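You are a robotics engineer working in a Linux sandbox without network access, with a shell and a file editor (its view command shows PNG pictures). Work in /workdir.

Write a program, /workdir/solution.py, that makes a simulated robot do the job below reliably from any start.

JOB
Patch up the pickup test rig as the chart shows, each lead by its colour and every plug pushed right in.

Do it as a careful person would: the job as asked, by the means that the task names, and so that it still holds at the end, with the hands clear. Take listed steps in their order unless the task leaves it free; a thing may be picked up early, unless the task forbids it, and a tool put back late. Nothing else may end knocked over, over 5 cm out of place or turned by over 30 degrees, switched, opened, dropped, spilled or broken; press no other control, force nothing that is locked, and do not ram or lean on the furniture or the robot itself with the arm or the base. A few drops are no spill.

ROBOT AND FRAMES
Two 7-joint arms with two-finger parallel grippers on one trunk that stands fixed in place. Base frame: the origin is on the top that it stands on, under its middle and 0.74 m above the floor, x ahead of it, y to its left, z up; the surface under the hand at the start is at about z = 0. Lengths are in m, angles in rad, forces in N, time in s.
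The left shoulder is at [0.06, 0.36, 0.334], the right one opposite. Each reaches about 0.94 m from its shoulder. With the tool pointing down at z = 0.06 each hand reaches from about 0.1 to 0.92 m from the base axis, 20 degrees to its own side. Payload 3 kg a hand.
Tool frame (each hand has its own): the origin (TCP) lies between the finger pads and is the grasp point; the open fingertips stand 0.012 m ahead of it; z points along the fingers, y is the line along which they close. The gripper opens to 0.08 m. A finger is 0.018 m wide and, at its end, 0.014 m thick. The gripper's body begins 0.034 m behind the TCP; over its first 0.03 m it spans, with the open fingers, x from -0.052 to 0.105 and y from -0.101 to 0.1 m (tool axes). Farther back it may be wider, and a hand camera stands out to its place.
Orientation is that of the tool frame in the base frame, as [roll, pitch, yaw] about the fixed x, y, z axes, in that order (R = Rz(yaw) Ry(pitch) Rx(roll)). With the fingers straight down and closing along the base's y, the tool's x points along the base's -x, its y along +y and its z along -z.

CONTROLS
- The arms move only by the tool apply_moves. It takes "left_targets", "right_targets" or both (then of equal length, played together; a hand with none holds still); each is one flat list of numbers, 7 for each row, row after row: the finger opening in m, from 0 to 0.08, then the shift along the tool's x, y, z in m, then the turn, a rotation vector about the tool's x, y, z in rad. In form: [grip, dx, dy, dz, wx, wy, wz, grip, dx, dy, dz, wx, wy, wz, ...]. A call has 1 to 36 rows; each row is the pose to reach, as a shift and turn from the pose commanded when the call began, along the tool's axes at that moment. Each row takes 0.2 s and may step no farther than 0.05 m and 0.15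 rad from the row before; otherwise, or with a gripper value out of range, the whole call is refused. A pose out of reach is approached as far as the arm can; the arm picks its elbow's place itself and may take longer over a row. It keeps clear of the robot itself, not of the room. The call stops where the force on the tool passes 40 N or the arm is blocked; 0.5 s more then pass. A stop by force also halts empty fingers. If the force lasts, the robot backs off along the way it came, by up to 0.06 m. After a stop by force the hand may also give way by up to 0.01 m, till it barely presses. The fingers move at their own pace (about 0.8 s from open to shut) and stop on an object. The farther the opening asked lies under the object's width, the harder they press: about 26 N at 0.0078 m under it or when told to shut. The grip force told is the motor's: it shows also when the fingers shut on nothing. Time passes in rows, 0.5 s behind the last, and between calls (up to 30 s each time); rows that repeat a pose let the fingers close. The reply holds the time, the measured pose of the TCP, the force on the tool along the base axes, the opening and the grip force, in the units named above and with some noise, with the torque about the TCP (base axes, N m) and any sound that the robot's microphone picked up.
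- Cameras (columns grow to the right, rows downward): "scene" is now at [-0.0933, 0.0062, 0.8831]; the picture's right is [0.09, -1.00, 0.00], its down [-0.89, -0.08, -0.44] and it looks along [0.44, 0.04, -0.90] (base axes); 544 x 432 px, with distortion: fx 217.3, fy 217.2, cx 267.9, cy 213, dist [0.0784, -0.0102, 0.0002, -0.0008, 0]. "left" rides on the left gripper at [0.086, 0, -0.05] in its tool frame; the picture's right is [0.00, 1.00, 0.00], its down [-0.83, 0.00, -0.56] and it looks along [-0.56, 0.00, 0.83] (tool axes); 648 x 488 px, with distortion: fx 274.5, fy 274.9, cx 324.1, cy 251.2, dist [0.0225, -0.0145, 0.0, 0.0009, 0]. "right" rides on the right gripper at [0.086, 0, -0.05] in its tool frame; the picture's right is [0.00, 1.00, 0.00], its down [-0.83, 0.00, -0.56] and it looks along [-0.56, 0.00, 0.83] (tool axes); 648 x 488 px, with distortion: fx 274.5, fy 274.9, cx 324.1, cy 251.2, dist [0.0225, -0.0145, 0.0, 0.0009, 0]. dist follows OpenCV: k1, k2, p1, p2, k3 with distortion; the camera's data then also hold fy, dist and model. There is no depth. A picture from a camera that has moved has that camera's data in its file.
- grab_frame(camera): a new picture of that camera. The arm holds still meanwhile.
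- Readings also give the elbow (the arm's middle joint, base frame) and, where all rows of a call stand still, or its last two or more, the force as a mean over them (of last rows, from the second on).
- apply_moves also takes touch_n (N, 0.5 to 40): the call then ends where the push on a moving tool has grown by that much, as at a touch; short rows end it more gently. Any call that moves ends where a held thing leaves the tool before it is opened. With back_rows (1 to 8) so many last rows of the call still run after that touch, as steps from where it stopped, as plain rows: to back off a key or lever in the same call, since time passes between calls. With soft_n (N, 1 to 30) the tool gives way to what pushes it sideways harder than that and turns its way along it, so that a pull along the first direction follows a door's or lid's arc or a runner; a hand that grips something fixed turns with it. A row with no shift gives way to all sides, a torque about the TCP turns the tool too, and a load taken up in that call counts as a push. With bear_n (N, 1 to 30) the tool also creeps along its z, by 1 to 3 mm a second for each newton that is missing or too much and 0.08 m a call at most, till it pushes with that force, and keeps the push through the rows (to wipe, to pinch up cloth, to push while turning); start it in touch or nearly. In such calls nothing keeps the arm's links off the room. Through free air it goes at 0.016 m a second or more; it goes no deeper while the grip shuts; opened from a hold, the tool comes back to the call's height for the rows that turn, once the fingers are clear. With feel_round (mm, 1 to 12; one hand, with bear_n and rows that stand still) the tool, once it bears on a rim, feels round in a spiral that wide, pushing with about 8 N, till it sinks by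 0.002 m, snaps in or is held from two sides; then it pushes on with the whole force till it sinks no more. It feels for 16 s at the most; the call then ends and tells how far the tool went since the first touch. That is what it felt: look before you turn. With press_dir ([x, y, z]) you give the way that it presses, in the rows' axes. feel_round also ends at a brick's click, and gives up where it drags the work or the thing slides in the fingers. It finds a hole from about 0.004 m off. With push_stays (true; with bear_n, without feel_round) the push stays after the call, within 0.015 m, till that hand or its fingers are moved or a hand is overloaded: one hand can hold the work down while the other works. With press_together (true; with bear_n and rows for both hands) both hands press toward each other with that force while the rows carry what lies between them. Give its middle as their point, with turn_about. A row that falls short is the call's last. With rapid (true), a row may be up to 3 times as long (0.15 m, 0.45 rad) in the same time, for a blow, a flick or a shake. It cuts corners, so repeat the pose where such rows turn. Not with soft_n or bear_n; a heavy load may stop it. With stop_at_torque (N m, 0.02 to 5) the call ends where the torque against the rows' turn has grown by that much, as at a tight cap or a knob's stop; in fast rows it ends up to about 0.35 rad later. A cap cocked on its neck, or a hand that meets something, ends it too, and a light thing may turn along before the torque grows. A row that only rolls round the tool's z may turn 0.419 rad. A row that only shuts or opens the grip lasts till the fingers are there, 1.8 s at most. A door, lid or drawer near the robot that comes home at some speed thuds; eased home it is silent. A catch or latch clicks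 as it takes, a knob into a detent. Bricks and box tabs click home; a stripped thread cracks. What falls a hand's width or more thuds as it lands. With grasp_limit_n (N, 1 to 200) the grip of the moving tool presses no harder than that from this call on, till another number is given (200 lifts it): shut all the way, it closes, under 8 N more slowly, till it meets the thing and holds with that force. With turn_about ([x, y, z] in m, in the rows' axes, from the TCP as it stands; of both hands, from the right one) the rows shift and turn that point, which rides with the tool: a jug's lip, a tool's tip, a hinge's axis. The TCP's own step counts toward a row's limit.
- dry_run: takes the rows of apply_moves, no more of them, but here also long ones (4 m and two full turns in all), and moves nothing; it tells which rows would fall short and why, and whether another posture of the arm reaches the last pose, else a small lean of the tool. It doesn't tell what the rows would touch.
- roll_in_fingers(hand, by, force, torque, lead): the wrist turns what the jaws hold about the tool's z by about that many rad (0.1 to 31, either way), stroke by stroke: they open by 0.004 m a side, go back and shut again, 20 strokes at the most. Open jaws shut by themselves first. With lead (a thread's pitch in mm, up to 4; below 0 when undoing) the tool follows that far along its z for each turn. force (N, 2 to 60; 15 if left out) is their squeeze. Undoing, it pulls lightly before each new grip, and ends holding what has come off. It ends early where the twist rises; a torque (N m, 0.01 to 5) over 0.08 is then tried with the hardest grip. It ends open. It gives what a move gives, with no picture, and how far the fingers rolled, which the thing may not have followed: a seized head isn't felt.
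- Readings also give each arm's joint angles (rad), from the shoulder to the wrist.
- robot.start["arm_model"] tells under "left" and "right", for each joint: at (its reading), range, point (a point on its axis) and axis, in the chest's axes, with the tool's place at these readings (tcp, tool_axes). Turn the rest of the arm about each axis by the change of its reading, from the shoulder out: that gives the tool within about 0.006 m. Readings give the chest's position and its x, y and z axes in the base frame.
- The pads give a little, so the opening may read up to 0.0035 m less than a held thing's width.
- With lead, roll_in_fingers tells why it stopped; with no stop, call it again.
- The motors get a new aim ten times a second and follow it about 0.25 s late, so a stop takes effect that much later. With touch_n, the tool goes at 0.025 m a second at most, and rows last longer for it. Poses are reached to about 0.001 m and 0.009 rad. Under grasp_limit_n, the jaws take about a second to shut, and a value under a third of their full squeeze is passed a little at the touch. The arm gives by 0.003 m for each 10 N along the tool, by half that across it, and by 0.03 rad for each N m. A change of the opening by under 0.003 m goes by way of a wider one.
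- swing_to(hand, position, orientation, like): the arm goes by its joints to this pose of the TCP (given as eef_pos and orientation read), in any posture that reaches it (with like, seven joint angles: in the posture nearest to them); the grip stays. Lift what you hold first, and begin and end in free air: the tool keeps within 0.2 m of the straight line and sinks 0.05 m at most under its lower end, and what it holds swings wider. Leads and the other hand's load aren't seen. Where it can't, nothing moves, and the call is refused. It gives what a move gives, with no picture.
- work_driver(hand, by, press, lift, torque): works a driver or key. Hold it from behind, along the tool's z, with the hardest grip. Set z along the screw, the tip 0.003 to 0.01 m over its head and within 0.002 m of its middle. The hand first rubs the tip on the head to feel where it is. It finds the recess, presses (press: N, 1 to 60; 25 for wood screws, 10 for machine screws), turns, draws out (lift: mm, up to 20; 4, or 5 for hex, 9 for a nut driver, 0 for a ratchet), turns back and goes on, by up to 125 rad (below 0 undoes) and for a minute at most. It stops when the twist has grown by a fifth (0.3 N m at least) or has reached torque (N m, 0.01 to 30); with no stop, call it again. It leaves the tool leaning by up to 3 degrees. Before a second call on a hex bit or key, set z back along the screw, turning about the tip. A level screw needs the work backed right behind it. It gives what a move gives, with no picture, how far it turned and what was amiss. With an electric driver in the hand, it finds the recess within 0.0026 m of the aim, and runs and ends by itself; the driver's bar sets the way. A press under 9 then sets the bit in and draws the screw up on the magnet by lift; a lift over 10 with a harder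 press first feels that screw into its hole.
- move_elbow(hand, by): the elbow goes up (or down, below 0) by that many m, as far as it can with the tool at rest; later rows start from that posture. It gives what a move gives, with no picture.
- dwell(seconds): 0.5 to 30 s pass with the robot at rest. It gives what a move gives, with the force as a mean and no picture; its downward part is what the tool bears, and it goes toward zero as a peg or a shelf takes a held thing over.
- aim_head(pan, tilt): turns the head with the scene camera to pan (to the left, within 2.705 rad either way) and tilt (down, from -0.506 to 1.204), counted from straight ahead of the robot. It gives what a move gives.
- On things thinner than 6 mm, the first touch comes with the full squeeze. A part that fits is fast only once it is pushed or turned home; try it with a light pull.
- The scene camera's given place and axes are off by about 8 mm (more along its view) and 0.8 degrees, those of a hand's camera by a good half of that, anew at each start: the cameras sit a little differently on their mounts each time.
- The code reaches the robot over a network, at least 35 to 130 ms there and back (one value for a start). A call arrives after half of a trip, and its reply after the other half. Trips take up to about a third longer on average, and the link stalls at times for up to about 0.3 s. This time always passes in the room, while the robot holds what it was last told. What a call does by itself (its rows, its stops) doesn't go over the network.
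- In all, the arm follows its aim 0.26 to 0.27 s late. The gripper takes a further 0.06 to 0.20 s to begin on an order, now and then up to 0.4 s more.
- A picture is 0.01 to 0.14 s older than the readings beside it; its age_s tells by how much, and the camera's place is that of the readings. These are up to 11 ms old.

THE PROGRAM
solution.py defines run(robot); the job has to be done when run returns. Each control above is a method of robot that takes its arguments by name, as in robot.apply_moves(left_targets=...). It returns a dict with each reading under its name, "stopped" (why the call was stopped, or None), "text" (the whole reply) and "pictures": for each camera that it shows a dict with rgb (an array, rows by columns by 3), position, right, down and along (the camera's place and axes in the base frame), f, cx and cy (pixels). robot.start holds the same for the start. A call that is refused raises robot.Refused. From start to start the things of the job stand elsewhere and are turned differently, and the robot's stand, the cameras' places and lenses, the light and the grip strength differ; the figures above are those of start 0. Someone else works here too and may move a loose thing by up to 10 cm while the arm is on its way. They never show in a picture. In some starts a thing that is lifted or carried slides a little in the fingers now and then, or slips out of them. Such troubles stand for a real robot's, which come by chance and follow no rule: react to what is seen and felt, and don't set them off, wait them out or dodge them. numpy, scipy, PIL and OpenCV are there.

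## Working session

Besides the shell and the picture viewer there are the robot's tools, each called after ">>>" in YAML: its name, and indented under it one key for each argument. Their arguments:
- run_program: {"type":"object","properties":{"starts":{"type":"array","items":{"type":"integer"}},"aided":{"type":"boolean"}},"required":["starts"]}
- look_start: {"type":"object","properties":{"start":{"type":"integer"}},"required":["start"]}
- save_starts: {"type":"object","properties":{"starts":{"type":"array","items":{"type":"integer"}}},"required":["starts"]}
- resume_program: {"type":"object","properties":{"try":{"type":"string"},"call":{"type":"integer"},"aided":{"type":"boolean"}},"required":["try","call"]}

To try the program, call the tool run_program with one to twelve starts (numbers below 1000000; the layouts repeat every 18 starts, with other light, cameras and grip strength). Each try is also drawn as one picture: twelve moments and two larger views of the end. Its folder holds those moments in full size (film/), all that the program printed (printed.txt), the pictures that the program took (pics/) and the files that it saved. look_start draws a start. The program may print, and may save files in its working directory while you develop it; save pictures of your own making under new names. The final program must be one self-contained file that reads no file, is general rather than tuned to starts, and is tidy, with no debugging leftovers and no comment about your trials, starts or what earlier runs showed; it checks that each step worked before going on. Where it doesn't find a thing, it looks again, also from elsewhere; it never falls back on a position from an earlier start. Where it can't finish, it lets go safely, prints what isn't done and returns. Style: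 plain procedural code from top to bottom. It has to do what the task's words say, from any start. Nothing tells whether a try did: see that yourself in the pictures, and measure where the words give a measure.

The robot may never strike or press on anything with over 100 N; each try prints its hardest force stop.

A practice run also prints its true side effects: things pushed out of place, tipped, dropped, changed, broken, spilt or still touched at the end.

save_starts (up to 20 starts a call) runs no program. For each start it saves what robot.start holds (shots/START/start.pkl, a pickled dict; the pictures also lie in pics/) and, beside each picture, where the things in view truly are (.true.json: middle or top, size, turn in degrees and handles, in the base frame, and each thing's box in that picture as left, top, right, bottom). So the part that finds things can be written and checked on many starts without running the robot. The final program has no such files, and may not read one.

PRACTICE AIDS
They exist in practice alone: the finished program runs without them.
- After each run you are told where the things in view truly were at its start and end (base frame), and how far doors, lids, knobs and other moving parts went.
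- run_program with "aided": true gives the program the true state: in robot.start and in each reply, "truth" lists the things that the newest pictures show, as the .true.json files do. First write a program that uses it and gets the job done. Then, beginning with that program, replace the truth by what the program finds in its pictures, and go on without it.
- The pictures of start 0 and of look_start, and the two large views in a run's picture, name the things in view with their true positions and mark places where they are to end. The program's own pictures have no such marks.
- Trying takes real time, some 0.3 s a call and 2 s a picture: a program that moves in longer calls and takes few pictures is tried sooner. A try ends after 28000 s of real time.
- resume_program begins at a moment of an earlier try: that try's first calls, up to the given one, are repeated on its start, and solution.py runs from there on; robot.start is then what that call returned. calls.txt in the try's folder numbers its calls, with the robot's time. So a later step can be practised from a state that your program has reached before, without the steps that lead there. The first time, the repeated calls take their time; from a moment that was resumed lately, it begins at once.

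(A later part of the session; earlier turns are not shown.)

```bash
cd /workdir && wc -l dev/*.py && cat dev/main.py
```

```text
   57 dev/dbg.py
   23 dev/e1.py
   44 dev/e2.py
   34 dev/e3.py
   25 dev/e4.py
   26 dev/geo.py
   29 dev/lib0.py
  101 dev/lib1.py
  795 dev/main.py
   18 dev/mont.py
   24 dev/t1.py
   10 dev/t2.py
   19 dev/t3.py
   12 dev/t4.py
   20 dev/t5.py
 1237 total
"""Patch up the pickup test rig as its chart shows.

The hand's camera is calibrated on the rig's sockets and the wiring is read off the chart.
Then each plug is found, gripped by its barrel and pushed home.
"""
import itertools

import cv2
import numpy as np
from scipy.optimize import least_squares
from scipy.spatial.transform import Rotation

UP = np.array([0.0, 0.0, 1.0])

# The rig: its sockets from left to right, and how far each lies to the left of selector B.
SOCKET_NAMES = ("plank NECK", "plank BRIDGE", "selector A", "selector B", "selector OUT",
                "tuner IN", "tuner OUT", "amp INPUT", "amp PHONES")
SOCKET_SIDE = np.array([0.228, 0.138, 0.044, 0.0, -0.044, -0.113, -0.159, -0.236, -0.332])
SOCKET_HEIGHT = 0.030
SELECTOR_WIDTH = 0.132
RIG_BOXES = ((-0.19, 0.265, 0.075), (-0.37, -0.20, 0.105))    # from side, to side, height

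# A plug, along its axis from the middle of the barrel.
TIP, SHOULDER, BARREL_FRONT, BARREL_BACK, BOOT_END = 0.052, 0.022, 0.0165, -0.020, -0.0305
BARREL_RADIUS = 0.0067

# Hue from, hue to (degrees) and least saturation, with the mat balanced to grey.
COLOURS = {"red": (-25, 11, 0.33), "orange": (11, 31, 0.38), "green": (90, 165, 0.18), "blue": (200, 258, 0.2)}

# The hand.
CAMERA_MOUNT = np.array([0.086, 0.0, -0.05])
HAND_OUTLINE = np.array([[x, y, -0.036] for x in (-0.021, 0.021) for y in np.linspace(-0.103, 0.103, 9)]
                        + [[x, y, -0.07] for x in (-0.03, 0.03) for y in np.linspace(-0.103, 0.103, 9)]
                        + [[x, y, z] for x, z in ((-0.053, -0.044), (0.092, -0.048), (0.11, -0.068))
                           for y in (-0.025, 0.025)])
LEAN = 0.25          # the hand leans back from the rig by this much while it holds a plug
LOOK_DOWN = -0.4     # with this lean the camera looks down on the bench
CARRY_HEIGHT = 0.075
OPEN = 0.08


class GiveUp(Exception):
    """The job cannot be finished."""


# ---------------------------------------------------------------- moving

def tool_axes(yaw, lean):
    """Fingers down, camera side toward -heading(yaw), and the wrist leaning that way by lean."""
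    return Rotation.from_euler("yz", [-lean, yaw]).as_matrix() @ np.diag([-1.0, 1.0, -1.0])


def heading(yaw, pitch=0.0):
    return np.stack(np.broadcast_arrays(np.cos(yaw) * np.cos(pitch), np.sin(yaw) * np.cos(pitch), np.sin(pitch)), -1)


def wrap(angle):
    return (angle + np.pi) % (2 * np.pi) - np.pi


def tool_pose(job):
    reading, hand = job["reading"], job["hand"]
    return np.array(reading[hand + "_eef_pos"]), Rotation.from_euler("xyz", reading[hand + "_orientation"]).as_matrix()


def felt(job, name):
    return np.array(job["reading"][job["hand"] + "_" + name])


def rows_along(job, way, grip, step):
    """Rows from the commanded pose through the way's (place, yaw, lean) points."""
    start, axes, yaw = job["aim"][job["hand"]]
    before = (start, yaw, np.arctan2(axes[:, 2] @ heading(yaw), -axes[2, 2]))
    rows = []
    for point in way:
        shift, turn = np.linalg.norm(point[0] - before[0]), np.hypot(point[1] - before[1], point[2] - before[2])
        count = max(1, int(np.ceil(max(shift / step, turn / 0.12))))
        for k in range(1, count + 1):
            place, yaw, lean = (a + (b - a) * k / count for a, b in zip(before, point))
            rows.append((grip, place, yaw, lean))
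        before = point
    return rows


def as_targets(job, rows):
    start, axes, _ = job["aim"][job["hand"]]
    flat = []
    for grip, place, yaw, lean in rows:
        flat += [grip, *(axes.T @ (place - start)), *Rotation.from_matrix(axes.T @ tool_axes(yaw, lean)).as_rotvec()]
    return {job["hand"] + "_targets": [float(v) for v in flat]}


def move(job, *way, grip=None, step=0.045, hold=0, **options):
    """Go through the way's (place, yaw, lean) points. Returns why the move was stopped, or None."""
    hand = job["hand"]
    job["grip"][hand] = job["grip"][hand] if grip is None else grip
    rows = rows_along(job, way, job["grip"][hand], step)
    rows += rows[-1:] * hold
    while rows:
        part, rows = rows[:22], rows[22:]
        job["reading"] = job["robot"].apply_moves(**as_targets(job, part), **options)
        job["heard"] += job["reading"].get("heard", "") + " "
        _, goal, yaw, lean = part[-1]
        place, axes = tool_pose(job)
        if job["reading"]["stopped"] or np.linalg.norm(place - goal) > 0.012:
            near = min(part, key=lambda row: np.linalg.norm(row[1] - place)
                       + 0.1 * np.linalg.norm(tool_axes(*row[2:]) - axes))[2]
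            job["aim"][hand] = (place, axes, near + wrap(np.arctan2(-axes[0, 1], axes[1, 1]) - near))
            return job["reading"]["stopped"] or "it fell short"
        job["aim"][hand] = (goal, tool_axes(yaw, lean), yaw)
    return None


def correct(job, point, tolerance):
    """Go to a point in free air and take out what the measured pose is still off by."""
    for _ in range(4):
        stopped = move(job, point, hold=1)
        place, axes = tool_pose(job)
        if stopped or np.linalg.norm(place - point[0]) < tolerance:
            return stopped
        job["aim"][job["hand"]] = (place, axes, point[1])
    return None


def in_reach(job, *way):
    rows = rows_along(job, way, job["grip"][job["hand"]], 0.15)
    keep = sorted(set(np.linspace(0, len(rows) - 1, 30).round().astype(int)))
    return "fall short" not in job["robot"].dry_run(**as_targets(job, [rows[k] for k in keep]))["text"]


def rise(job, height, **options):
    """Straight up to at least this height."""
    place, axes, yaw = job["aim"][job["hand"]]
    lean = np.arctan2(axes[:, 2] @ heading(yaw), -axes[2, 2])
    if place[2] < height - 0.002:
        return move(job, (np.array([place[0], place[1], height]), yaw, lean), **options)
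    return None


def park(job, hand):
    working, job["hand"] = job["hand"], hand
    rise(job, 0.32)
    move(job, (np.array([0.38, 0.6 if hand == "left" else -0.6, 0.34]), 0.0, 0.0), grip=OPEN)
    job["hand"] = working


# ---------------------------------------------------------------- cameras

def as_view(picture):
    view = dict(picture, pos=np.array(picture["position"], float),
                axes=np.array([picture["right"], picture["down"], picture["along"]], float))
    view["image"] = cv2.GaussianBlur(picture["rgb"].astype(np.float32), (0, 0), 0.6)
    return view


def shifted(view, fix):
    """The view with its camera shifted and turned on its mount."""
    return dict(view, pos=view["pos"] + fix[:3] @ view["axes"],
                axes=Rotation.from_rotvec(fix[3:]).as_matrix() @ view["axes"])


def look(job):
    """A picture from the working hand, which has to be at rest."""
    hand = job["hand"]
    view = as_view(job["robot"].grab_frame(camera=hand)["pictures"][hand])
    place, axes = tool_pose(job)
    view["pos"] = place + axes @ CAMERA_MOUNT
    view["balance"] = job["balance"].get(hand, np.ones(3))
    return shifted(view, job["fix"].get(hand, np.zeros(6)))


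def look_down(job, over, height):
    """A picture from this height, with the camera a little short of the point over."""
    axes = tool_axes(job["yaw"], LOOK_DOWN)
    place = np.array([over[0], over[1], height]) - 0.1 * height * heading(job["yaw"]) - axes @ CAMERA_MOUNT
    move(job, (place, job["yaw"], LOOK_DOWN), grip=OPEN, hold=2)
    return look(job)


def project(view, points):
    local = (points - view["pos"]) @ view["axes"].T
    depth = np.maximum(local[..., 2], 1e-3)
    x, y = local[..., 0] / depth, local[..., 1] / depth
    k1, k2, p1, p2, k3 = view.get("dist", np.zeros(5))
    r2 = np.minimum(x * x + y * y, 2.6)
    radial = 1 + r2 * (k1 + r2 * (k2 + r2 * k3))
    u = x * radial + 2 * p1 * x * y + p2 * (r2 + 2 * x * x)
    v = y * radial + p1 * (r2 + 2 * y * y) + 2 * p2 * x * y
    return np.stack([view["f"] * u + view["cx"], view.get("fy", view["f"]) * v + view["cy"]], -1)


def sample(image, pixels):
    """The image at these pixel places, and 0 outside it."""
    flat = np.clip(pixels.reshape(-1, 2), -10, 5000).astype(np.float32)
    grid = np.pad(flat, ((0, -len(flat) % 1024), (0, 0))).reshape(-1, 1024, 2)
    values = cv2.remap(image, grid, None, cv2.INTER_LINEAR).reshape(-1, *image.shape[2:])
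    return values[:len(flat)].reshape(*pixels.shape[:-1], *image.shape[2:])


def in_picture(view, pixels):
    height, width = view["image"].shape[:2]
    return (pixels > 2).all(-1) & (pixels < [width - 3, height - 3]).all(-1)


def hues(view):
    """Hue in degrees, chroma and saturation of each pixel."""
    image = view["image"] * np.float32(view.get("balance", 1))
    a = image[..., 0] - (image[..., 1] + image[..., 2]) / 2
    b = (image[..., 1] - image[..., 2]) * np.float32(0.866)
    chroma = np.hypot(a, b)
    return (np.degrees(np.arctan2(b, a)) + 60) % 360 - 60, chroma, chroma / (image.max(-1) + 15)


def colour_maps(view):
    """For each lead colour: how surely each pixel has it (0 to 1), and how much of it the pixel holds."""
    if "sure" not in view:
        hue, chroma, saturation = hues(view)
        view["sure"], view["amount"] = {}, {}
        for colour, (low, high, least) in COLOURS.items():
            window = np.clip(0.5 + np.minimum(hue - low, high - hue) / 4, 0, 1)
            view["sure"][colour] = window * np.clip(0.5 + (saturation - least) / 0.12, 0, 1)
            view["amount"][colour] = window * chroma
        view["any"] = np.minimum(sum(view["sure"].values()), 1)
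    return view["sure"], view["amount"]


def plane(origin, across, down, a_range, b_range, cell):
    """A grid of points: columns along across, rows along down."""
    a, b = np.arange(a_range[0], a_range[1] + cell / 2, cell), np.arange(b_range[0], b_range[1] + cell / 2, cell)
    return origin + a[None, :, None] * across + b[:, None, None] * down


# ---------------------------------------------------------------- the rig and its chart

def on_rig(job, ahead, side, up):
    """A place told from the bench under selector B."""
    return job["origin"] + ahead * heading(job["yaw"]) + side * heading(job["yaw"] + np.pi / 2) + up * UP


def rig_coordinates(job, points):
    return (points - job["origin"]) @ np.array([heading(job["yaw"]), heading(job["yaw"] + np.pi / 2), UP]).T


def yellow_patches(view, points):
    hue, _, saturation = hues(view)
    yellow = ((hue > 34) & (hue < 58) & (saturation > 0.55)).astype(np.float32)
    count, labels = cv2.connectedComponents((sample(yellow, project(view, points)) > 0.5).astype(np.uint8))
    sizes = np.bincount(labels.ravel())
    return [points[labels == k] for k in range(1, count) if sizes[k] > 300]


def find_selector(view):
    """The middle of the yellow box's lower front edge, or None."""
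    found = []
    for patch in yellow_patches(view, plane(np.zeros(3), np.eye(3)[0], np.eye(3)[1], (0.2, 1.0), (-0.8, 0.8), 0.002)):
        front = np.percentile(patch[:, 0], 1)
        low, high = np.percentile(patch[patch[:, 0] < front + 0.025, 1], [1, 99])
        if front < 0.7 and 0.65 < (high - low) / SELECTOR_WIDTH < 1.4 and np.ptp(patch[:, 0]) > 0.06:
            found.append((-len(patch), front, (low + high) / 2))
    return np.array([*min(found)[1:], 0.0]) if found else None


def find_rig(job):
    robot = job["robot"]
    origin = find_selector(as_view(robot.start["pictures"]["scene"]))
    if origin is None:
        park(job, "left")
        park(job, "right")
        for pan in (0.0, 0.5, -0.5):
            robot.aim_head(pan=pan, tilt=1.0)
            origin = find_selector(as_view(robot.grab_frame(camera="scene")["pictures"]["scene"]))
            if origin is not None:
                break
        else:
            raise GiveUp("the rig is nowhere to be seen")
    job["origin"] = origin


def find_socket(job, view, guess, reach):
    """The pixel of the dark hole in a bright nut that is nearest to the guess, or None."""
    cell, half = 0.00025, 24
    span = (-reach - half * cell, reach + half * cell)
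    points = plane(guess, heading(job["yaw"] + np.pi / 2), UP, span, span, cell)
    pixels = project(view, points)
    grey = np.sqrt(sample(view["image"], pixels).mean(-1) + 4)
    radius = np.hypot(*np.mgrid[-half:half + 1, -half:half + 1]) * cell
    disc = (radius <= half * cell).astype(np.float32)
    shape = np.clip((radius - 0.0037) / 0.0005, -1, 1).astype(np.float32)
    shape = (shape - shape[disc > 0].mean()) * disc
    mean, square = (cv2.filter2D(image, -1, disc / disc.sum()) for image in (grey, grey * grey))
    spread = np.sqrt((np.maximum(square - mean * mean, 0) + 0.05) * disc.sum() * (shape * shape).sum())
    whole = cv2.erode(in_picture(view, pixels).astype(np.uint8), np.ones_like(disc, np.uint8), borderValue=0)
    score = cv2.filter2D(grey, -1, shape) / spread * whole
    row, column = np.unravel_index(score.argmax(), score.shape)
    if score[row, column] < 0.78 or not whole[row - 1:row + 2, column - 1:column + 2].all():
        return None
    weights = np.maximum(score - score[row, column] + 0.04, 0)[row - 4:row + 5, column - 4:column + 5]
    return np.average(pixels[row - 4:row + 5, column - 4:column + 5].reshape(-1, 2), 0, weights.ravel())


def adjust(job, sightings, fix, slack):
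    """Fit the camera's place on its mount, the rig's place and each socket's to the sightings."""
    def sockets_for(values):
        side = heading(values[9] + np.pi / 2)
        return values[6:9] + SOCKET_HEIGHT * UP + SOCKET_SIDE[:, None] * side + values[10:].reshape(-1, 3)

    def misses(values):
        sockets = sockets_for(values)
        seen = [project(shifted(view, values[:6]), sockets[k]) - pixel for view, k, pixel in sightings]
        doubts = [values[:3] / 0.03, values[3:6] / 0.05, [values[8] / 0.02, values[9] / 0.5], values[10:] / slack]
        return np.concatenate(seen + doubts)

    fit = least_squares(misses, np.r_[fix, job["origin"], job["yaw"], np.zeros(27)], loss="soft_l1", f_scale=0.3,
                        x_scale=0.001, max_nfev=60)
    job["origin"], job["yaw"], job["sockets"] = fit.x[6:9], fit.x[9], sockets_for(fit.x)
    return fit.x[:6], np.hypot(*fit.fun[:2 * len(sightings)].reshape(-1, 2).T)


def sight_sockets(job, views, fix, reach):
    sightings = []
    for view, (k, socket) in itertools.product(views, enumerate(job["sockets"])):
        fixed = shifted(view, fix)
        ray = socket - fixed["pos"]
        if k not in job["plugged"] and np.linalg.norm(ray) < min(0.3, ray @ heading(job["yaw"]) / 0.55):
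            pixel = find_socket(job, fixed, socket, reach)
            if pixel is not None:
                sightings.append((view, k, pixel))
    return sightings


def calibrate(job, wider):
    """Look at the sockets from many sides. Returns whether the pictures agree on where they are."""
< truncated lines 350-499 >
... np.array([0, np.sin(facing + angle), np.cos(facing + angle)])

    forward = np.array([1.0, 0, 0])
    limb = np.arccos(min(1, BARREL_RADIUS / np.hypot(eye[1], eye[2])))
    edges = [(along * forward + BARREL_RADIUS * radial(side * limb), forward, radial(side * limb))
             for along in np.linspace(-0.014, 0.014, 9) for side in (-1, 1)]
    for along, radius, out, angles in ((BARREL_FRONT, BARREL_RADIUS, 1, np.linspace(-0.8, 0.8, 6)),
                                       (BARREL_BACK, 0.004, -1, np.linspace(-0.6, 0.6, 4)),
                                       (BOOT_END, 0.0025, 1, (-0.4, 0.4))):
        edges += [(along * forward + radius * radial(a), radial(a + np.pi / 2), out * forward) for a in angles]
    local, tangent, outward = (np.array(column) for column in zip(*edges))
    pixels = project(view, plug_points(pose, local))
    tangent, outward = (project(view, plug_points(pose, local + 1e-4 * way)) - pixels for way in (tangent, outward))
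    normal = tangent[:, ::-1] * [1, -1] / np.linalg.norm(tangent, axis=1, keepdims=True)
    return local, normal * np.sign((normal * outward).sum(1, keepdims=True))


def search(score, start, spread, rounds):
    """Climb to the best score by random tries that narrow in; the score is told how far along the search is."""
    random = np.random.default_rng(0)
    best, covariance = np.array(start, float), np.diag(np.square(spread))
    for k in range(rounds):
        tries = random.multivariate_normal(best, covariance, 400)
        scores = score(tries, k / (rounds - 1))
        top = tries[np.argsort(scores)[-40:]]
        best, covariance = top.mean(0), 0.7 * np.cov(top.T) + 0.3 * covariance
    return best


def fit_plug(job, views, colour, guess, spread):
    """The pose that fits a plug's outline to the pictures, and how much of the outline each one shows."""
    def edge_scores(poses, width):
        scores = []
        for view, (local, normal), full in zip(views, outlines, levels):
            pixels, amount = project(view, plug_points(poses, local)), view["amount"][colour]
            step = sample(amount, pixels - width * normal) - sample(amount, pixels + width * normal)
            scores.append(np.tanh(1.5 * step / full).mean(-1))
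        return np.array(scores)

    def score(poses, progress):
        lowest = poses[:, 2] - job["origin"][2] - BARREL_RADIUS - 0.016 * np.abs(poses[:, 4])
        return (edge_scores(poses, 3.5 - 2.5 * min(1, 1.5 * progress)).mean(0)
                - 2 * np.abs(lowest) * (guess[2] < 0.02) - 0.1 * np.abs(poses[:, 4]))

    pose = np.array(guess)
    for scale in (1.0, 0.3):
        outlines = [outline(view, pose) for view in views]
        middle = plug_points(pose, np.outer(np.linspace(-0.014, 0.014, 9), [1, 0, 0]))
        levels = [np.percentile(sample(colour_maps(view)[1][colour], project(view, middle)), 60) + 8 for view in views]
        pose = search(score, pose, np.array(spread) * scale, 9)
    return pose, edge_scores(pose, 2.0)


def examine(job, colour, guess):
    """Look at a plug closely from both its sides. Returns its pose and the two views, or None if it is not there."""
    across = heading(guess[3] + np.pi / 2) * 0.045
    here = job["aim"][job["hand"]][0]
    sides = sorted((guess[:3] + across, guess[:3] - across), key=lambda place: np.linalg.norm(place - here))
    views = [look_down(job, place, 0.195) for place in sides]
    pose = search(lambda poses, _: sum(pattern_score(view, colour, poses) for view in views), guess,
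                  (0.003, 0.003, 0.002, 0.1, 0.01), 5)
    pose, shown = fit_plug(job, views, colour, pose, (0.0015, 0.0015, 0.002, 0.05, 0.06))
    likeness = [pattern_score(view, colour, pose) for view in views]
    return (pose, views) if min(shown) > 0.3 and min(likeness) > 0.4 else None


# ---------------------------------------------------------------- picking a plug up

def fingertip_drop(lean):
    return 0.012 * np.cos(lean) + 0.009 * abs(np.sin(lean))


def clear_of_rig(job, place, yaw, lean, opening):
    tips = np.array([[x, y, 0.012] for x in (-0.009, 0.009) for y in (-opening / 2 - 0.014, opening / 2 + 0.014)])
    ahead, side, up = rig_coordinates(job, place + np.r_[HAND_OUTLINE, tips] @ tool_axes(yaw, lean).T).T
    return not any(((ahead > -0.004) & (side > low - 0.01) & (side < high + 0.01) & (up < top)).any()
                   for low, high, top in RIG_BOXES)


def plug_distance(points, pose):
    """How far points lie from a plug's outline, seen from above."""
    offset = points[..., :2] - pose[:2]
    along = offset @ heading(pose[3])[:2]
    across = np.abs(offset @ heading(pose[3] + np.pi / 2)[:2])
    return np.minimum(np.hypot(np.maximum(np.abs(along) - 0.021, 0), np.maximum(across - BARREL_RADIUS, 0)),
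                      np.hypot(along - np.clip(along, BOOT_END, TIP), across) - 0.0035)


def clutter(job, views, plugs, points):
    """For points on the bench: 1 where a cable lies or hangs, 4 where a plug does, else 0."""
    cables = 0
    for height in (0.003, 0.011, 0.019, 0.027):
        raised = points * [1, 1, 0] + (job["origin"][2] + height) * UP
        cables = np.maximum(cables, np.min([sample(view["any"], project(view, raised)) for view in views], 0))
    for pose in plugs + [seated_pose(job, k) for k in job["plugged"]]:
        cables = np.where(plug_distance(points, pose) < 0.001, 4, cables)
    return cables


def plan_grasps(job, pose, views, others):
    """Ways to grip a plug's barrel, as (cost, place, yaw, lean, opening), the best first."""
    grasps = []
    for along, skew, (spare, shift) in itertools.product(
            (-0.006, -0.002, 0.003, 0.008, -0.011), (0, -0.2, 0.2, -0.4, 0.4, -0.6, 0.6),
            ((0.016, 0), (0.008, 0), (0.012, 0.003), (0.012, -0.003), (0.03, 0))):
        yaw = wrap(pose[3] + skew)
        opening = 2 * BARREL_RADIUS / np.cos(skew) + 0.018 * np.tan(abs(skew)) + spare
        ahead, left = heading(yaw), heading(yaw + np.pi / 2)
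        middle = pose[:3] + along * heading(pose[3], pose[4]) + shift * left
        place = middle - 0.0025 * ahead
        place[2] = max(job["origin"][2] + fingertip_drop(LEAN) + 0.001, middle[2] + 0.006)
        if not clear_of_rig(job, place, yaw, LEAN, opening):
            continue
        swept = plane(middle, ahead, left, (-0.011, 0.011), (-opening / 2 - 0.016, opening / 2 + 0.016), 0.002)
        swept = swept[plug_distance(swept, pose) > 0.002]
        cost = (clutter(job, views, others, swept).sum() / 10 + 60 * abs(along + 0.006) + 2.5 * abs(skew)
                + 25 * abs(spare - 0.016) + 50 * abs(shift))
        grasps.append((cost, place, yaw, LEAN, opening))
    return sorted(grasps, key=lambda grasp: grasp[0])


def reachable_grasp(job, grasps):
    """The first of the best grasps that the arm can make, with its yaw wound the way the wrist allows."""
    tried = []
    for cost, place, yaw, lean, opening in grasps:
        if len(tried) < 4 and all(abs(wrap(yaw - other)) > 0.1 for other in tried):
            tried.append(yaw)
            for wound in [yaw] + [yaw - np.sign(yaw) * 2 * np.pi] * int(abs(yaw) > 1.8):
                if in_reach(job, (place + 0.09 * UP, wound, lean), (place, wound, lean)):
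                    return cost, place, wound, lean, opening
    return None


def pick(job, colour, pose, grasp):
    """Grip a plug and lift it. Returns its tip and axis in the tool's frame, or None."""
    _, place, yaw, lean, opening = grasp
    if move(job, (place + 0.09 * UP, yaw, lean), (place + 0.05 * UP, yaw, lean), grip=opening, hold=1):
        return None
    view = look(job)
    again = search(lambda poses, _: pattern_score(view, colour, poses), pose, (0.001, 0.001, 1e-5, 0.02, 1e-5), 3)
    if pattern_score(view, colour, again) < 0.3:
        return None
    if not move(job, (place + 0.022 * UP, yaw, lean), step=0.02):
        move(job, (place, yaw, lean), step=0.005, touch_n=5)
    reached = job["aim"][job["hand"]][0]
    if reached[2] - place[2] > 0.005:
        return None
    move(job, (reached, yaw, lean), grip=0.0)
    gap = felt(job, "finger_gap")
    if not 0.0105 < gap < 0.0135:
        return None
    tool, axes = tool_pose(job)
    level = heading(yaw, pose[4])
    along = (tool - pose[:3]) @ heading(pose[3])
    middle = tool - along * heading(yaw)
    middle[2] = pose[2]
    return axes.T @ (middle + TIP * level - tool) * [1, 0, 1], axes.T @ level * [1, 0, 1]


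def let_go(job):
    """Open the fingers a little and draw them up and away."""
    place, axes, yaw = job["aim"][job["hand"]]
    lean = np.arctan2(axes[:, 2] @ heading(yaw), -axes[2, 2])
    if job["grip"][job["hand"]] < 0.02:
        move(job, (place, yaw, lean), grip=0.024)
    clear = place - 0.03 * axes[:, 2]
    move(job, (clear, yaw, lean), (np.array([clear[0], clear[1], max(clear[2], 0.11)]), yaw, lean), step=0.03)


# ---------------------------------------------------------------- plugging in

def pin_at(job, hold, k, depth, miss=(0.0, 0.0)):
    """The tool's (place, yaw, lean) with the held plug level and its tip this deep in socket k."""
    tip, axis = hold
    lean = np.arctan2(axis[2], -axis[0])
    aim = job["sockets"][k] + depth * heading(job["yaw"]) + miss[0] * heading(job["yaw"] + np.pi / 2) + miss[1] * UP
    return aim - tool_axes(job["yaw"], lean) @ tip, job["yaw"], lean


def tip_depth(job, hold, k):
    place, axes = tool_pose(job)
    return (place + axes @ hold[0] - job["sockets"][k]) @ heading(job["yaw"])


def holding(job):
    return felt(job, "finger_gap") > 0.009


def carry(job, hold, k):
    """Lift the held plug and bring it to above its socket's front. Returns whether it is still held."""
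    place, axes, yaw = job["aim"][job["hand"]]
    ahead, side, _ = rig_coordinates(job, place)
    goal, _, lean = pin_at(job, hold, k, -0.025)
    stopped = move(job, (on_rig(job, ahead, side, CARRY_HEIGHT - 0.02), yaw, lean),
                   (on_rig(job, min(ahead, -0.09), side, CARRY_HEIGHT), yaw, lean),
                   (goal * [1, 1, 0] + CARRY_HEIGHT * UP, job["yaw"], lean), step=0.025, hold=2)
    return not stopped and holding(job)


def push_in(job, hold, k):
    """Feel the pin into socket k and push it home. Returns whether it is home."""
    for miss in ((0, 0), (0, 0.0025), (0, -0.0025), (0.0025, 0), (-0.0025, 0), (0, 0.005), (0, -0.005)):
        if move(job, pin_at(job, hold, k, -0.012, miss), step=0.02) or not holding(job):
            return False
        correct(job, pin_at(job, hold, k, -0.005, miss), 0.0008)
        if move(job, pin_at(job, hold, k, 0.012, miss), step=0.004, touch_n=8) and tip_depth(job, hold, k) < 0.007:
            continue
        job["heard"] = ""
        stopped = move(job, pin_at(job, hold, k, 0.045, miss), step=0.004, touch_n=20)
        if "snap" in job["heard"] or (stopped and tip_depth(job, hold, k) > 0.028):
            return True
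    return False


def set_down(job):
    place, axes, yaw = job["aim"][job["hand"]]
    if holding(job):
        ahead, side, _ = rig_coordinates(job, place)
        spot = on_rig(job, min(ahead, -0.11), side, 0.04)
        move(job, (spot, job["yaw"], LEAN), step=0.02)
        move(job, (spot - 0.024 * UP, job["yaw"], LEAN), step=0.005, touch_n=4)
    let_go(job)


def rake(job, pose):
    """Draw a plug that lies crosswise close to the rig back to where the hand has room to turn."""
    ahead, side, _ = rig_coordinates(job, pose[:3] - 0.006 * heading(pose[3]))
    start = min(ahead + 0.028, -0.016)
    low = fingertip_drop(0.0) + 0.0055
    move(job, (on_rig(job, start, side, 0.11), job["yaw"], LEAN), (on_rig(job, start, side, 0.05), job["yaw"], LEAN),
         grip=0.004)
    if not move(job, (on_rig(job, start, side, low), job["yaw"], LEAN), step=0.005, touch_n=4):
        move(job, (on_rig(job, -0.115, side, low), job["yaw"], LEAN), step=0.005, touch_n=6)
    rise(job, 0.11)


# ---------------------------------------------------------------- the order of work

def free_sockets(job, colour):
    return [k for k in job["wires"][colour] if k not in job["plugged"]]


def next_colour(job, plugs):
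    """The lead to work on: one that is half done, else the first of the order that buries the fewest loose plugs."""
    left = [colour for colour in job["wires"] if free_sockets(job, colour)]
    begun = [colour for colour in left if len(free_sockets(job, colour)) == 1]

    def buried(order):
        total = 0
        for k, colour in enumerate(order):
            sides = SOCKET_SIDE[job["wires"][colour]]
            for other, pose, _ in plugs:
                side = rig_coordinates(job, pose[:3])[1]
                if other in order[k + 1:]:
                    total += np.clip(1 + min(side - sides.min(), sides.max() - side) / 0.04, 0, 1)
        return total

    return begun[0] if begun else min(itertools.permutations(left), key=buried)[0]


def next_step(job, colour, plugs):
    """The plug of this colour to take, and its socket: the one that leads the way goes first."""
    sockets = free_sockets(job, colour)
    own = [pose for other, pose, _ in plugs if other == colour][:len(sockets)]
    own.sort(key=lambda pose: -rig_coordinates(job, pose[:3])[1])
    if len(sockets) == 1:
        return own[0], sockets[0]
    leftward = SOCKET_SIDE[sockets].mean() > np.mean([rig_coordinates(job, pose[:3])[1] for pose in own])
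    return (own[0], sockets[0]) if leftward else (own[-1], sockets[-1])


def patch_one(job):
    """One try at the next plug."""
    plugs = spot_plugs(job, look_down(job, on_rig(job, -0.11, -0.03, 0), 0.36))
    colour = next_colour(job, plugs)
    if not any(plug[0] == colour for plug in plugs):
        raise GiveUp("a " + colour + " plug could not be found")
    guess, k = next_step(job, colour, plugs)
    seen = examine(job, colour, guess)
    if seen is None:
        return
    pose, views = seen
    others = [other for _, other, _ in plugs if other is not guess]
    grasp = reachable_grasp(job, plan_grasps(job, pose, views, others))
    if grasp is None:
        rake(job, pose)
        return
    hold = pick(job, colour, pose, grasp)
    if hold is None:
        let_go(job)
    elif carry(job, hold, k) and look(job) and push_in(job, hold, k):
        job["plugged"][k] = colour
        let_go(job)
    else:
        set_down(job)


def run(robot):
    job = {"robot": robot, "reading": robot.start, "hand": "left", "aim": {}, "grip": {}, "fix": {}, "balance": {},
           "yaw": 0.0, "plugged": {}, "wires": None, "heard": ""}
    for job["hand"] in ("left", "right"):
        place, axes = tool_pose(job)
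        job["aim"][job["hand"]] = (place, axes, np.arctan2(-axes[0, 1], axes[1, 1]))
        job["grip"][job["hand"]] = OPEN
    try:
        find_rig(job)
        take_up(job, "left" if job["origin"][1] > 0.03 else "right")
        read_chart(job)
        for _ in range(14):
            if len(job["plugged"]) < 8:
                patch_one(job)
    except GiveUp as why:
        print("Not done:", why)
    look_down(job, on_rig(job, -0.11, -0.03, 0), 0.36)
```

```bash
cd /workdir && cat dev/dbg.py && cat dev/t5.py && cat dev/mont.py && ls runs runs/* | head -80
```

```text
# ======== development wrapper
import pickle, time
np.set_printoptions(suppress=True, precision=4, linewidth=200)
DBG = {'n': 0, 'truth': [], 'tag': ''}
class Spy:
    def __init__(s, r): s.r = r; s.start = r.start; s.Refused = r.Refused; s.n = 0
    def __getattr__(s, name):
        f = getattr(s.r, name)
        def g(**kw):
            out = f(**kw); s.n += 1
            if out.get('truth'): DBG['truth'] = out['truth']
            if name == 'apply_moves':
                h = 'left' if 'left_targets' in kw else 'right'
                print(f"    #{s.n} {out['time_s']} {h[0]} n{len(kw[h+'_targets'])//7}", out[h + '_eef_pos'], 'F', out[h + '_contact_force'], 'g', out[h + '_finger_gap'], kw.get('touch_n', ''), (out['stopped'] or '')[:110], out.get('heard', ''),
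                      [k + ':' + str(out[k])[:150] for k in out if not k.startswith(('left_', 'right_', 'left joints', 'right joints', 'time', 'chest', 'head ', 'heard', 'stopped', 'text', 'pictures', 'truth'))] or '')
            elif name == 'dry_run' and 'short' in out['text']: print('    dry', out['text'][:200])
            return out
        return g
def true_plugs(colour):
    out = []
    for t in DBG['truth']:
        if t['name'] == colour + ' jack plug': out.append((t['centre'], t['yaw'] - 90, t['tilt']))
    return out
def _wrap(name, show):
    f = globals()[name]
    def g(*a, **k):
        t = time.process_time(); old = DBG['tag']; DBG['tag'] = name
        r = f(*a, **k); DBG['tag'] = old
        try: print(name, show(a, r), f'[{time.process_time()-t:.1f}s]')
        except Exception as e: print(name, 'dbg error', repr(e))
        return r
    globals()[name] = g
_look = look
def look(job):
    v = _look(job); DBG['n'] += 1
    d = {k: x for k, x in v.items() if k not in ('image', 'rgb')}
    d.update(png=cv2.imencode('.png', v['rgb'])[1], tag=DBG['tag'], truth=DBG['truth'], tool=tool_pose(job), call=job['robot'].n, job={k: x for k, x in job.items() if k != 'robot'}, extra=DBG.get('extra'))
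    pickle.dump(d, open(f"v{DBG['n']:03d}.pk", 'wb'))
    print(f"    view v{DBG['n']:03d} {DBG['tag']}")
    return v
def P(p): return f'({p[0]:.4f} {p[1]:.4f} {p[2]:.4f} y{np.degrees(p[3]):.0f} p{np.degrees(p[4]):.1f})'
def TC(p): return (p[:3] + 0.0135 * heading(p[3], p[4])).round(4)
_wrap('adjust', lambda a, r: f"n {len(a[1])} fix {r[0]*1000} med {np.median(r[1]):.2f} max {r[1].max():.2f} origin {a[0]['origin']} yaw {a[0]['yaw']:.4f}")
_wrap('calibrate', lambda a, r: f"{r} dev {(rig_coordinates(a[0], a[0]['sockets']) - np.c_[np.zeros(9), SOCKET_SIDE, np.full(9, .03)]).T.round(4).tolist()}")
_wrap('wires_on_chart', lambda a, r: r)
_wrap('spot_plugs', lambda a, r: ' '.join(f'{c[0]}({p[0]:.3f} {p[1]:.3f} {np.degrees(p[3]):.0f} s{s:.2f})' for c, p, s in r))
_wrap('next_step', lambda a, r: f'{a[1]} {r}')
_wrap('fit_plug', lambda a, r: f'{P(r[0])} {r[1].round(2)} centre {TC(r[0])} true {true_plugs(a[2])}')
_wrap('examine', lambda a, r: r and [round(float(pattern_score(v, a[1], r[0])), 2) for v in r[1]])
_wrap('reachable_grasp', lambda a, r: r and f'cost {r[0]:.2f} {r[1]} yaw {np.degrees(r[2]):.0f} lean {r[3]} open {r[4]:.3f}')
_wrap('pick', lambda a, r: r)
for _n in ('carry', 'push_in', 'rake', 'set_down'): _wrap(_n, lambda a, r: r)
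_run = run
def run(robot):
    _run(Spy(robot))
exec(open('dev/main.py').read())
import pickle,time
np.set_printoptions(suppress=True,precision=4,linewidth=200)
for i in range(18):
    d=pickle.load(open(f'shots/{i}/start.pkl','rb')); print(i,find_selector(as_view(d['pictures']['scene'])),end=' ')
def load(path):
    r=pickle.load(open(path,'rb')); return as_view(list(r['pictures'].values())[0])
fl,_=pickle.load(open('runs/004_start0/fix.pkl','rb'))
job=dict(origin=np.array([.4743,.0607,0]),yaw=0.,plugged={})
bal=np.array([92,85,65.]); bal=bal.mean()/bal
def L(n): return dict(shifted(load(f'runs/004_start0/{n}.pkl'),fl),balance=bal)
v=L('over'); print(find_selector(v)); t=time.time(); pl=spot_plugs(job,v); print(time.time()-t)
for p in pl: print(p)
g=[p for p in pl if p[0]=='blue' and p[1][1]>.2][0][1]
vs=[L('pre0'),L('pre1')]; t=time.time(); pose,sh=fit_plug(job,vs,'blue',g,(0.0015, 0.0015, 0.002, 0.05, 0.06)); print(pose,sh,pose[:3]+.0135*heading(pose[3]),time.time()-t,[pattern_score(v,'blue',pose) for v in vs+[L('pre2')]])
t=time.time(); print(plan_grasps(job,pose,vs,[p[1] for p in pl if p[1] is not g])[:3],time.time()-t)
v=dict(load('runs/003_start0/a0.pkl'),balance=bal); print(wires_on_chart(job,v))
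job['sockets']=np.array([on_rig(job,0,s,.03) for s in SOCKET_SIDE])
vs=[load(f'runs/004_start0/cal{i}.pkl') for i in range(7)]; t=time.time()
s=sight_sockets(job,vs,np.zeros(6),.012); f,m=adjust(job,s,np.zeros(6),.003); print(len(s),f,np.median(m),job['origin'],time.time()-t)
import sys,cv2,numpy as np,pickle,os
def L(d,n):
    if os.path.exists(f'{d}/{n}.pkl'):
        r=pickle.load(open(f'{d}/{n}.pkl','rb')); im=list(r['pictures'].values())[0]['rgb'][::-1,::-1,::-1].copy()
    else:
        import glob
        f=glob.glob(f'{d}/pics/{n}*.png')[0]; im=cv2.imread(f)
        im=cv2.resize(im,(648,488)) if 'scene' in f else im[::-1,::-1].copy()
    return im
if __name__=='__main__':
    d=sys.argv[1]; cols=int(sys.argv[2]); sc=float(sys.argv[3]); crop=[int(x) for x in sys.argv[4].split(',')] if sys.argv[4]!='-' else [0,0,648,488]
    ims=[]
    for n in sys.argv[5:]:
        im=cv2.resize(L(d,n)[crop[1]:crop[3],crop[0]:crop[2]],None,fx=sc,fy=sc,interpolation=cv2.INTER_CUBIC if sc>1 else cv2.INTER_AREA)
        im=(255*(im/255.)**.75).astype('u1')
        cv2.putText(im,n,(3,14),0,.5,(0,255,255),1); ims.append(im)
    while len(ims)%cols: ims.append(ims[0]*0)
    cv2.imwrite('/workdir/pics/m0.png',np.vstack([np.hstack(ims[i:i+cols]) for i in range(0,len(ims),cols)]))
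runs:
002_start1
003_start0
004_start0
005_start0
006_start0

runs/002_start1:
pics

runs/003_start0:
a0.pkl
b0.pkl
b1.pkl
b2.pkl
b3.pkl
c0.pkl
c1.pkl
c2.pkl
c3.pkl
calls.txt
d0.pkl
d1.pkl
d2.pkl
d3.pkl
film
film.png
pics
printed.txt
s0.pkl
solution.py

runs/004_start0:
cal0.pkl
cal1.pkl
cal2.pkl
cal3.pkl
cal4.pkl
cal5.pkl
cal6.pkl
calls.txt
film
film.png
fix.pkl
held0.pkl
held1.pkl
held2.pkl
held3.pkl
in0.pkl
in8.pkl
inend.pkl
over.pkl
pics
pre0.pkl
pre1.pkl
pre2.pkl
pre3.pkl
printed.txt
side0.pkl
side1.pkl
solution.py

runs/005_start0:
calls.txt
film
film.png
h.pkl
pics
printed.txt
solution.py
top.pkl

runs/006_start0:
calls.txt
dry.pkl
film
film.png
pics
printed.txt
solution.py
```

```bash
cd /workdir && sed -n 346,502p dev/main.py
```

```text
    for reach, slack in ((0.012, 0.001), (0.004, 0.003)):
        sightings = sight_sockets(job, views, fix, reach)
        if len(sightings) < 6:
            return False
        fix, misses = adjust(job, sightings, fix, slack)
    job["fix"][hand] = fix
    return np.median(misses) < 0.5 and len(sightings) > len(SOCKET_NAMES) - len(job["plugged"]) + 4


def take_up(job, hand):
    """Make this the working hand: park the other one, and set up this one's camera."""
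    park(job, "right" if hand == "left" else "left")
    job["hand"] = hand
    rise(job, 0.30)
    for attempt in range(3):
        view = look_down(job, on_rig(job, -0.11 - 0.02 * attempt, 0.03 * attempt, 0), 0.36)
        pixels = project(view, plane(job["origin"], heading(job["yaw"]), heading(job["yaw"] + np.pi / 2),
                                     (-0.25, -0.04), (-0.25, 0.25), 0.005))
        mat = np.median(sample(view["image"], pixels)[in_picture(view, pixels)], 0)
        job["balance"][hand] = view["balance"] = mat.mean() / mat
        if not job["plugged"]:
            origin = find_selector(view)
            job["origin"] = job["origin"] if origin is None else origin
            job["sockets"] = np.array([on_rig(job, 0, side, SOCKET_HEIGHT) for side in SOCKET_SIDE])
        if calibrate(job, 0.012 * attempt):
            return
        rise(job, 0.15)
    raise GiveUp("the sockets could not be made out")


def wires_on_chart(job, view):
    """For each colour the two sockets that its wire joins, or None if the chart is not clear."""
    side = heading(job["yaw"] + np.pi / 2)
    patches = yellow_patches(view, plane(on_rig(job, 0.2, 0, 0), side, UP, (-0.4, 0.4), (0.05, 0.4), 0.001))
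    if not patches:
        return None
    box = rig_coordinates(job, max(patches, key=len))
    bottom = np.percentile(box[:, 2], 0.5)
    right, left = np.percentile(box[box[:, 2] < bottom + 0.025, 1], [0.5, 99.5])
    scale = (left - right) / SELECTOR_WIDTH    # the chart draws the rig to scale
    strip = plane(on_rig(job, 0.2, (left + right) / 2, bottom), side * scale, UP * scale,
                  (-0.36, 0.26), (-0.028, -0.012), 0.001)
    nearness = np.abs(np.linspace(-0.36, 0.26, strip.shape[1])[:, None] - SOCKET_SIDE) < 0.02
    wires = {}
    for colour, sure in colour_maps(view)[0].items():
        widths = np.median(sample(sure, project(view, strip)), 0) @ nearness
        wires[colour] = [int(k) for k in np.flatnonzero((widths > 3) & (widths < 22))]
    ends = sum(wires.values(), [])
    return wires if all(len(pair) == 2 for pair in wires.values()) and len(set(ends)) == len(ends) else None


def read_chart(job):
    rise(job, 0.12)
    for side, up, lean in ((-0.04, 0.24, 0.45), (0.03, 0.28, 0.4), (-0.1, 0.22, 0.55)):
        move(job, (on_rig(job, -0.03, side, up), job["yaw"], lean), grip=OPEN, hold=1)
        job["wires"] = wires_on_chart(job, look(job))
        if job["wires"]:
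            return
    raise GiveUp("the chart could not be read")


# ---------------------------------------------------------------- seeing plugs
# A plug's pose is [x, y, z, yaw, pitch]: the middle of its barrel and the way that its pin points.

def seated_pose(job, k):
    return np.r_[job["sockets"][k] - SHOULDER * heading(job["yaw"]), job["yaw"], 0.0]


def plug_points(poses, local):
    """Points given along, left of and above a plug's axis, for one pose or many."""
    poses = np.asarray(poses)
    axis, left = heading(poses[..., 3], poses[..., 4]), heading(poses[..., 3] + np.pi / 2)
    return poses[..., None, :3] + local @ np.stack([axis, left, np.cross(axis, left)], -2)


def pattern_score(view, colour, poses):
    """How much the picture looks like a plug of this colour at these poses: about 1 for a clear one."""
    own = colour_maps(view)[0][colour]
    grey = view["image"].max(-1)

    def part(image, along, across, up):
        local = np.array([[a, b, up] for a in along for b in across])
        return sample(image, project(view, plug_points(poses, local)))

    along = np.linspace(-0.015, 0.013, 7)
    barrel = part(own + 0.5 * (view["any"] - own), along, (-0.004, 0, 0.004), 0.001).mean(-1)
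    flanks = np.minimum(part(own, along, (-0.0105,), 0).mean(-1) + part(own, along, (0.0105,), 0).mean(-1), 1.5)
    metal = part(own, (0.0205, 0.026, 0.034, 0.042), (0,), 0.003).mean(-1)
    boot = part(own, (-0.0235, -0.027), (0,), 0.002).mean(-1)
    cable = part(own, (-0.035, -0.039, -0.043), (-0.003, -0.001, 0.001, 0.003), 0)
    cable = cable.reshape(*cable.shape[:-1], 3, 4).max(-1).mean(-1)
    collar, black = (part(grey, places, (0,), up).mean(-1) for places, up in (((0.019, 0.021), 0.005),
                                                                             ((-0.0235, -0.027), 0.002)))
    return (0.7 * barrel - 0.3 * flanks - 0.25 * metal - 0.15 * boot + 0.2 * cable
            + 0.25 * (collar - black) / (collar + black + 10))


def spot_plugs(job, view):
    """The loose plugs in a picture from above, as (colour, pose, score), the clearest first."""
    points = plane(on_rig(job, 0, 0, BARREL_RADIUS), heading(job["yaw"]), heading(job["yaw"] + np.pi / 2),
                   (-0.38, -0.008), (-0.55, 0.55), 0.0015)
    pixels = project(view, points)
    seated = np.ones(view["image"].shape[:2], np.float32)
    for k in job["plugged"]:
        for centre in plug_points(seated_pose(job, k), np.outer(np.linspace(-0.022, 0.022, 12), [1, 0, 0])):
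            radius = 0.008 * view["f"] / ((centre - view["pos"]) @ view["axes"][2])
            cv2.circle(seated, np.clip(project(view, centre), -99, 999).round().astype(int), round(radius), 0, -1)
    yaws = np.linspace(-np.pi, np.pi, 48, endpoint=False)
    found = []
    for colour, sure in colour_maps(view)[0].items():
        flat = sample(sure * seated, pixels)
        thick = cv2.blur(flat, (7, 7))
        solid = cv2.dilate((cv2.blur(flat, (25, 25)) > 0.8).astype(np.uint8), np.ones((35, 35), np.uint8))
        places = points[(cv2.dilate(thick, np.ones((3, 3))) > 0.62) & (solid == 0)]
        if len(places) == 0:
            continue
        poses = np.zeros((len(places), len(yaws), 5))
        poses[..., :3], poses[..., 3] = places[:, None], yaws
        scores = np.concatenate([pattern_score(view, colour, poses[k:k + 200]) for k in range(0, len(poses), 200)])
        poses, scores = poses[np.arange(len(poses)), scores.argmax(1)], scores.max(1)
        while scores.max() > 0.45:
            best = poses[scores.argmax()]
            found.append((colour, best, scores.max()))
            offset = poses[:, :3] - best[:3]
            scores[(np.abs(offset @ heading(best[3])) < 0.035)
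                   & (np.abs(offset @ heading(best[3] + np.pi / 2)) < 0.010)] = 0
    return sorted(found, key=lambda plug: -plug[2])


def outline(view, pose):
    """Points on the edge of a plug's colour in this view, and the picture's direction out of the colour at each."""
    frame = plug_points(pose, np.eye(3)) - pose[:3]
    eye = frame @ (view["pos"] - pose[:3])
    facing = np.arctan2(eye[1], eye[2])

    def radial(angle):
        return np.array([0, np.sin(facing + angle), np.cos(facing + angle)])

    forward = np.array([1.0, 0, 0])
    limb = np.arccos(min(1, BARREL_RADIUS / np.hypot(eye[1], eye[2])))
    edges = [(along * forward + BARREL_RADIUS * radial(side * limb), forward, radial(side * limb))
             for along in np.linspace(-0.014, 0.014, 9) for side in (-1, 1)]
    for along, radius, out, angles in ((BARREL_FRONT, BARREL_RADIUS, 1, np.linspace(-0.8, 0.8, 6)),
                                       (BARREL_BACK, 0.004, -1, np.linspace(-0.6, 0.6, 4)),
                                       (BOOT_END, 0.0025, 1, (-0.4, 0.4))):
        edges += [(along * forward + radius * radial(a), radial(a + np.pi / 2), out * forward) for a in angles]
    local, tangent, outward = (np.array(column) for column in zip(*edges))
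    pixels = project(view, plug_points(pose, local))
    tangent, outward = (project(view, plug_points(pose, local + 1e-4 * way)) - pixels for way in (tangent, outward))
    normal = tangent[:, ::-1] * [1, -1] / np.linalg.norm(tangent, axis=1, keepdims=True)
    return local, normal * np.sign((normal * outward).sum(1, keepdims=True))


def search(score, start, spread, rounds):
    """Climb to the best score by random tries that narrow in; the score is told how far along the search is."""
    random = np.random.default_rng(0)
    best, covariance = np.array(start, float), np.diag(np.square(spread))
```

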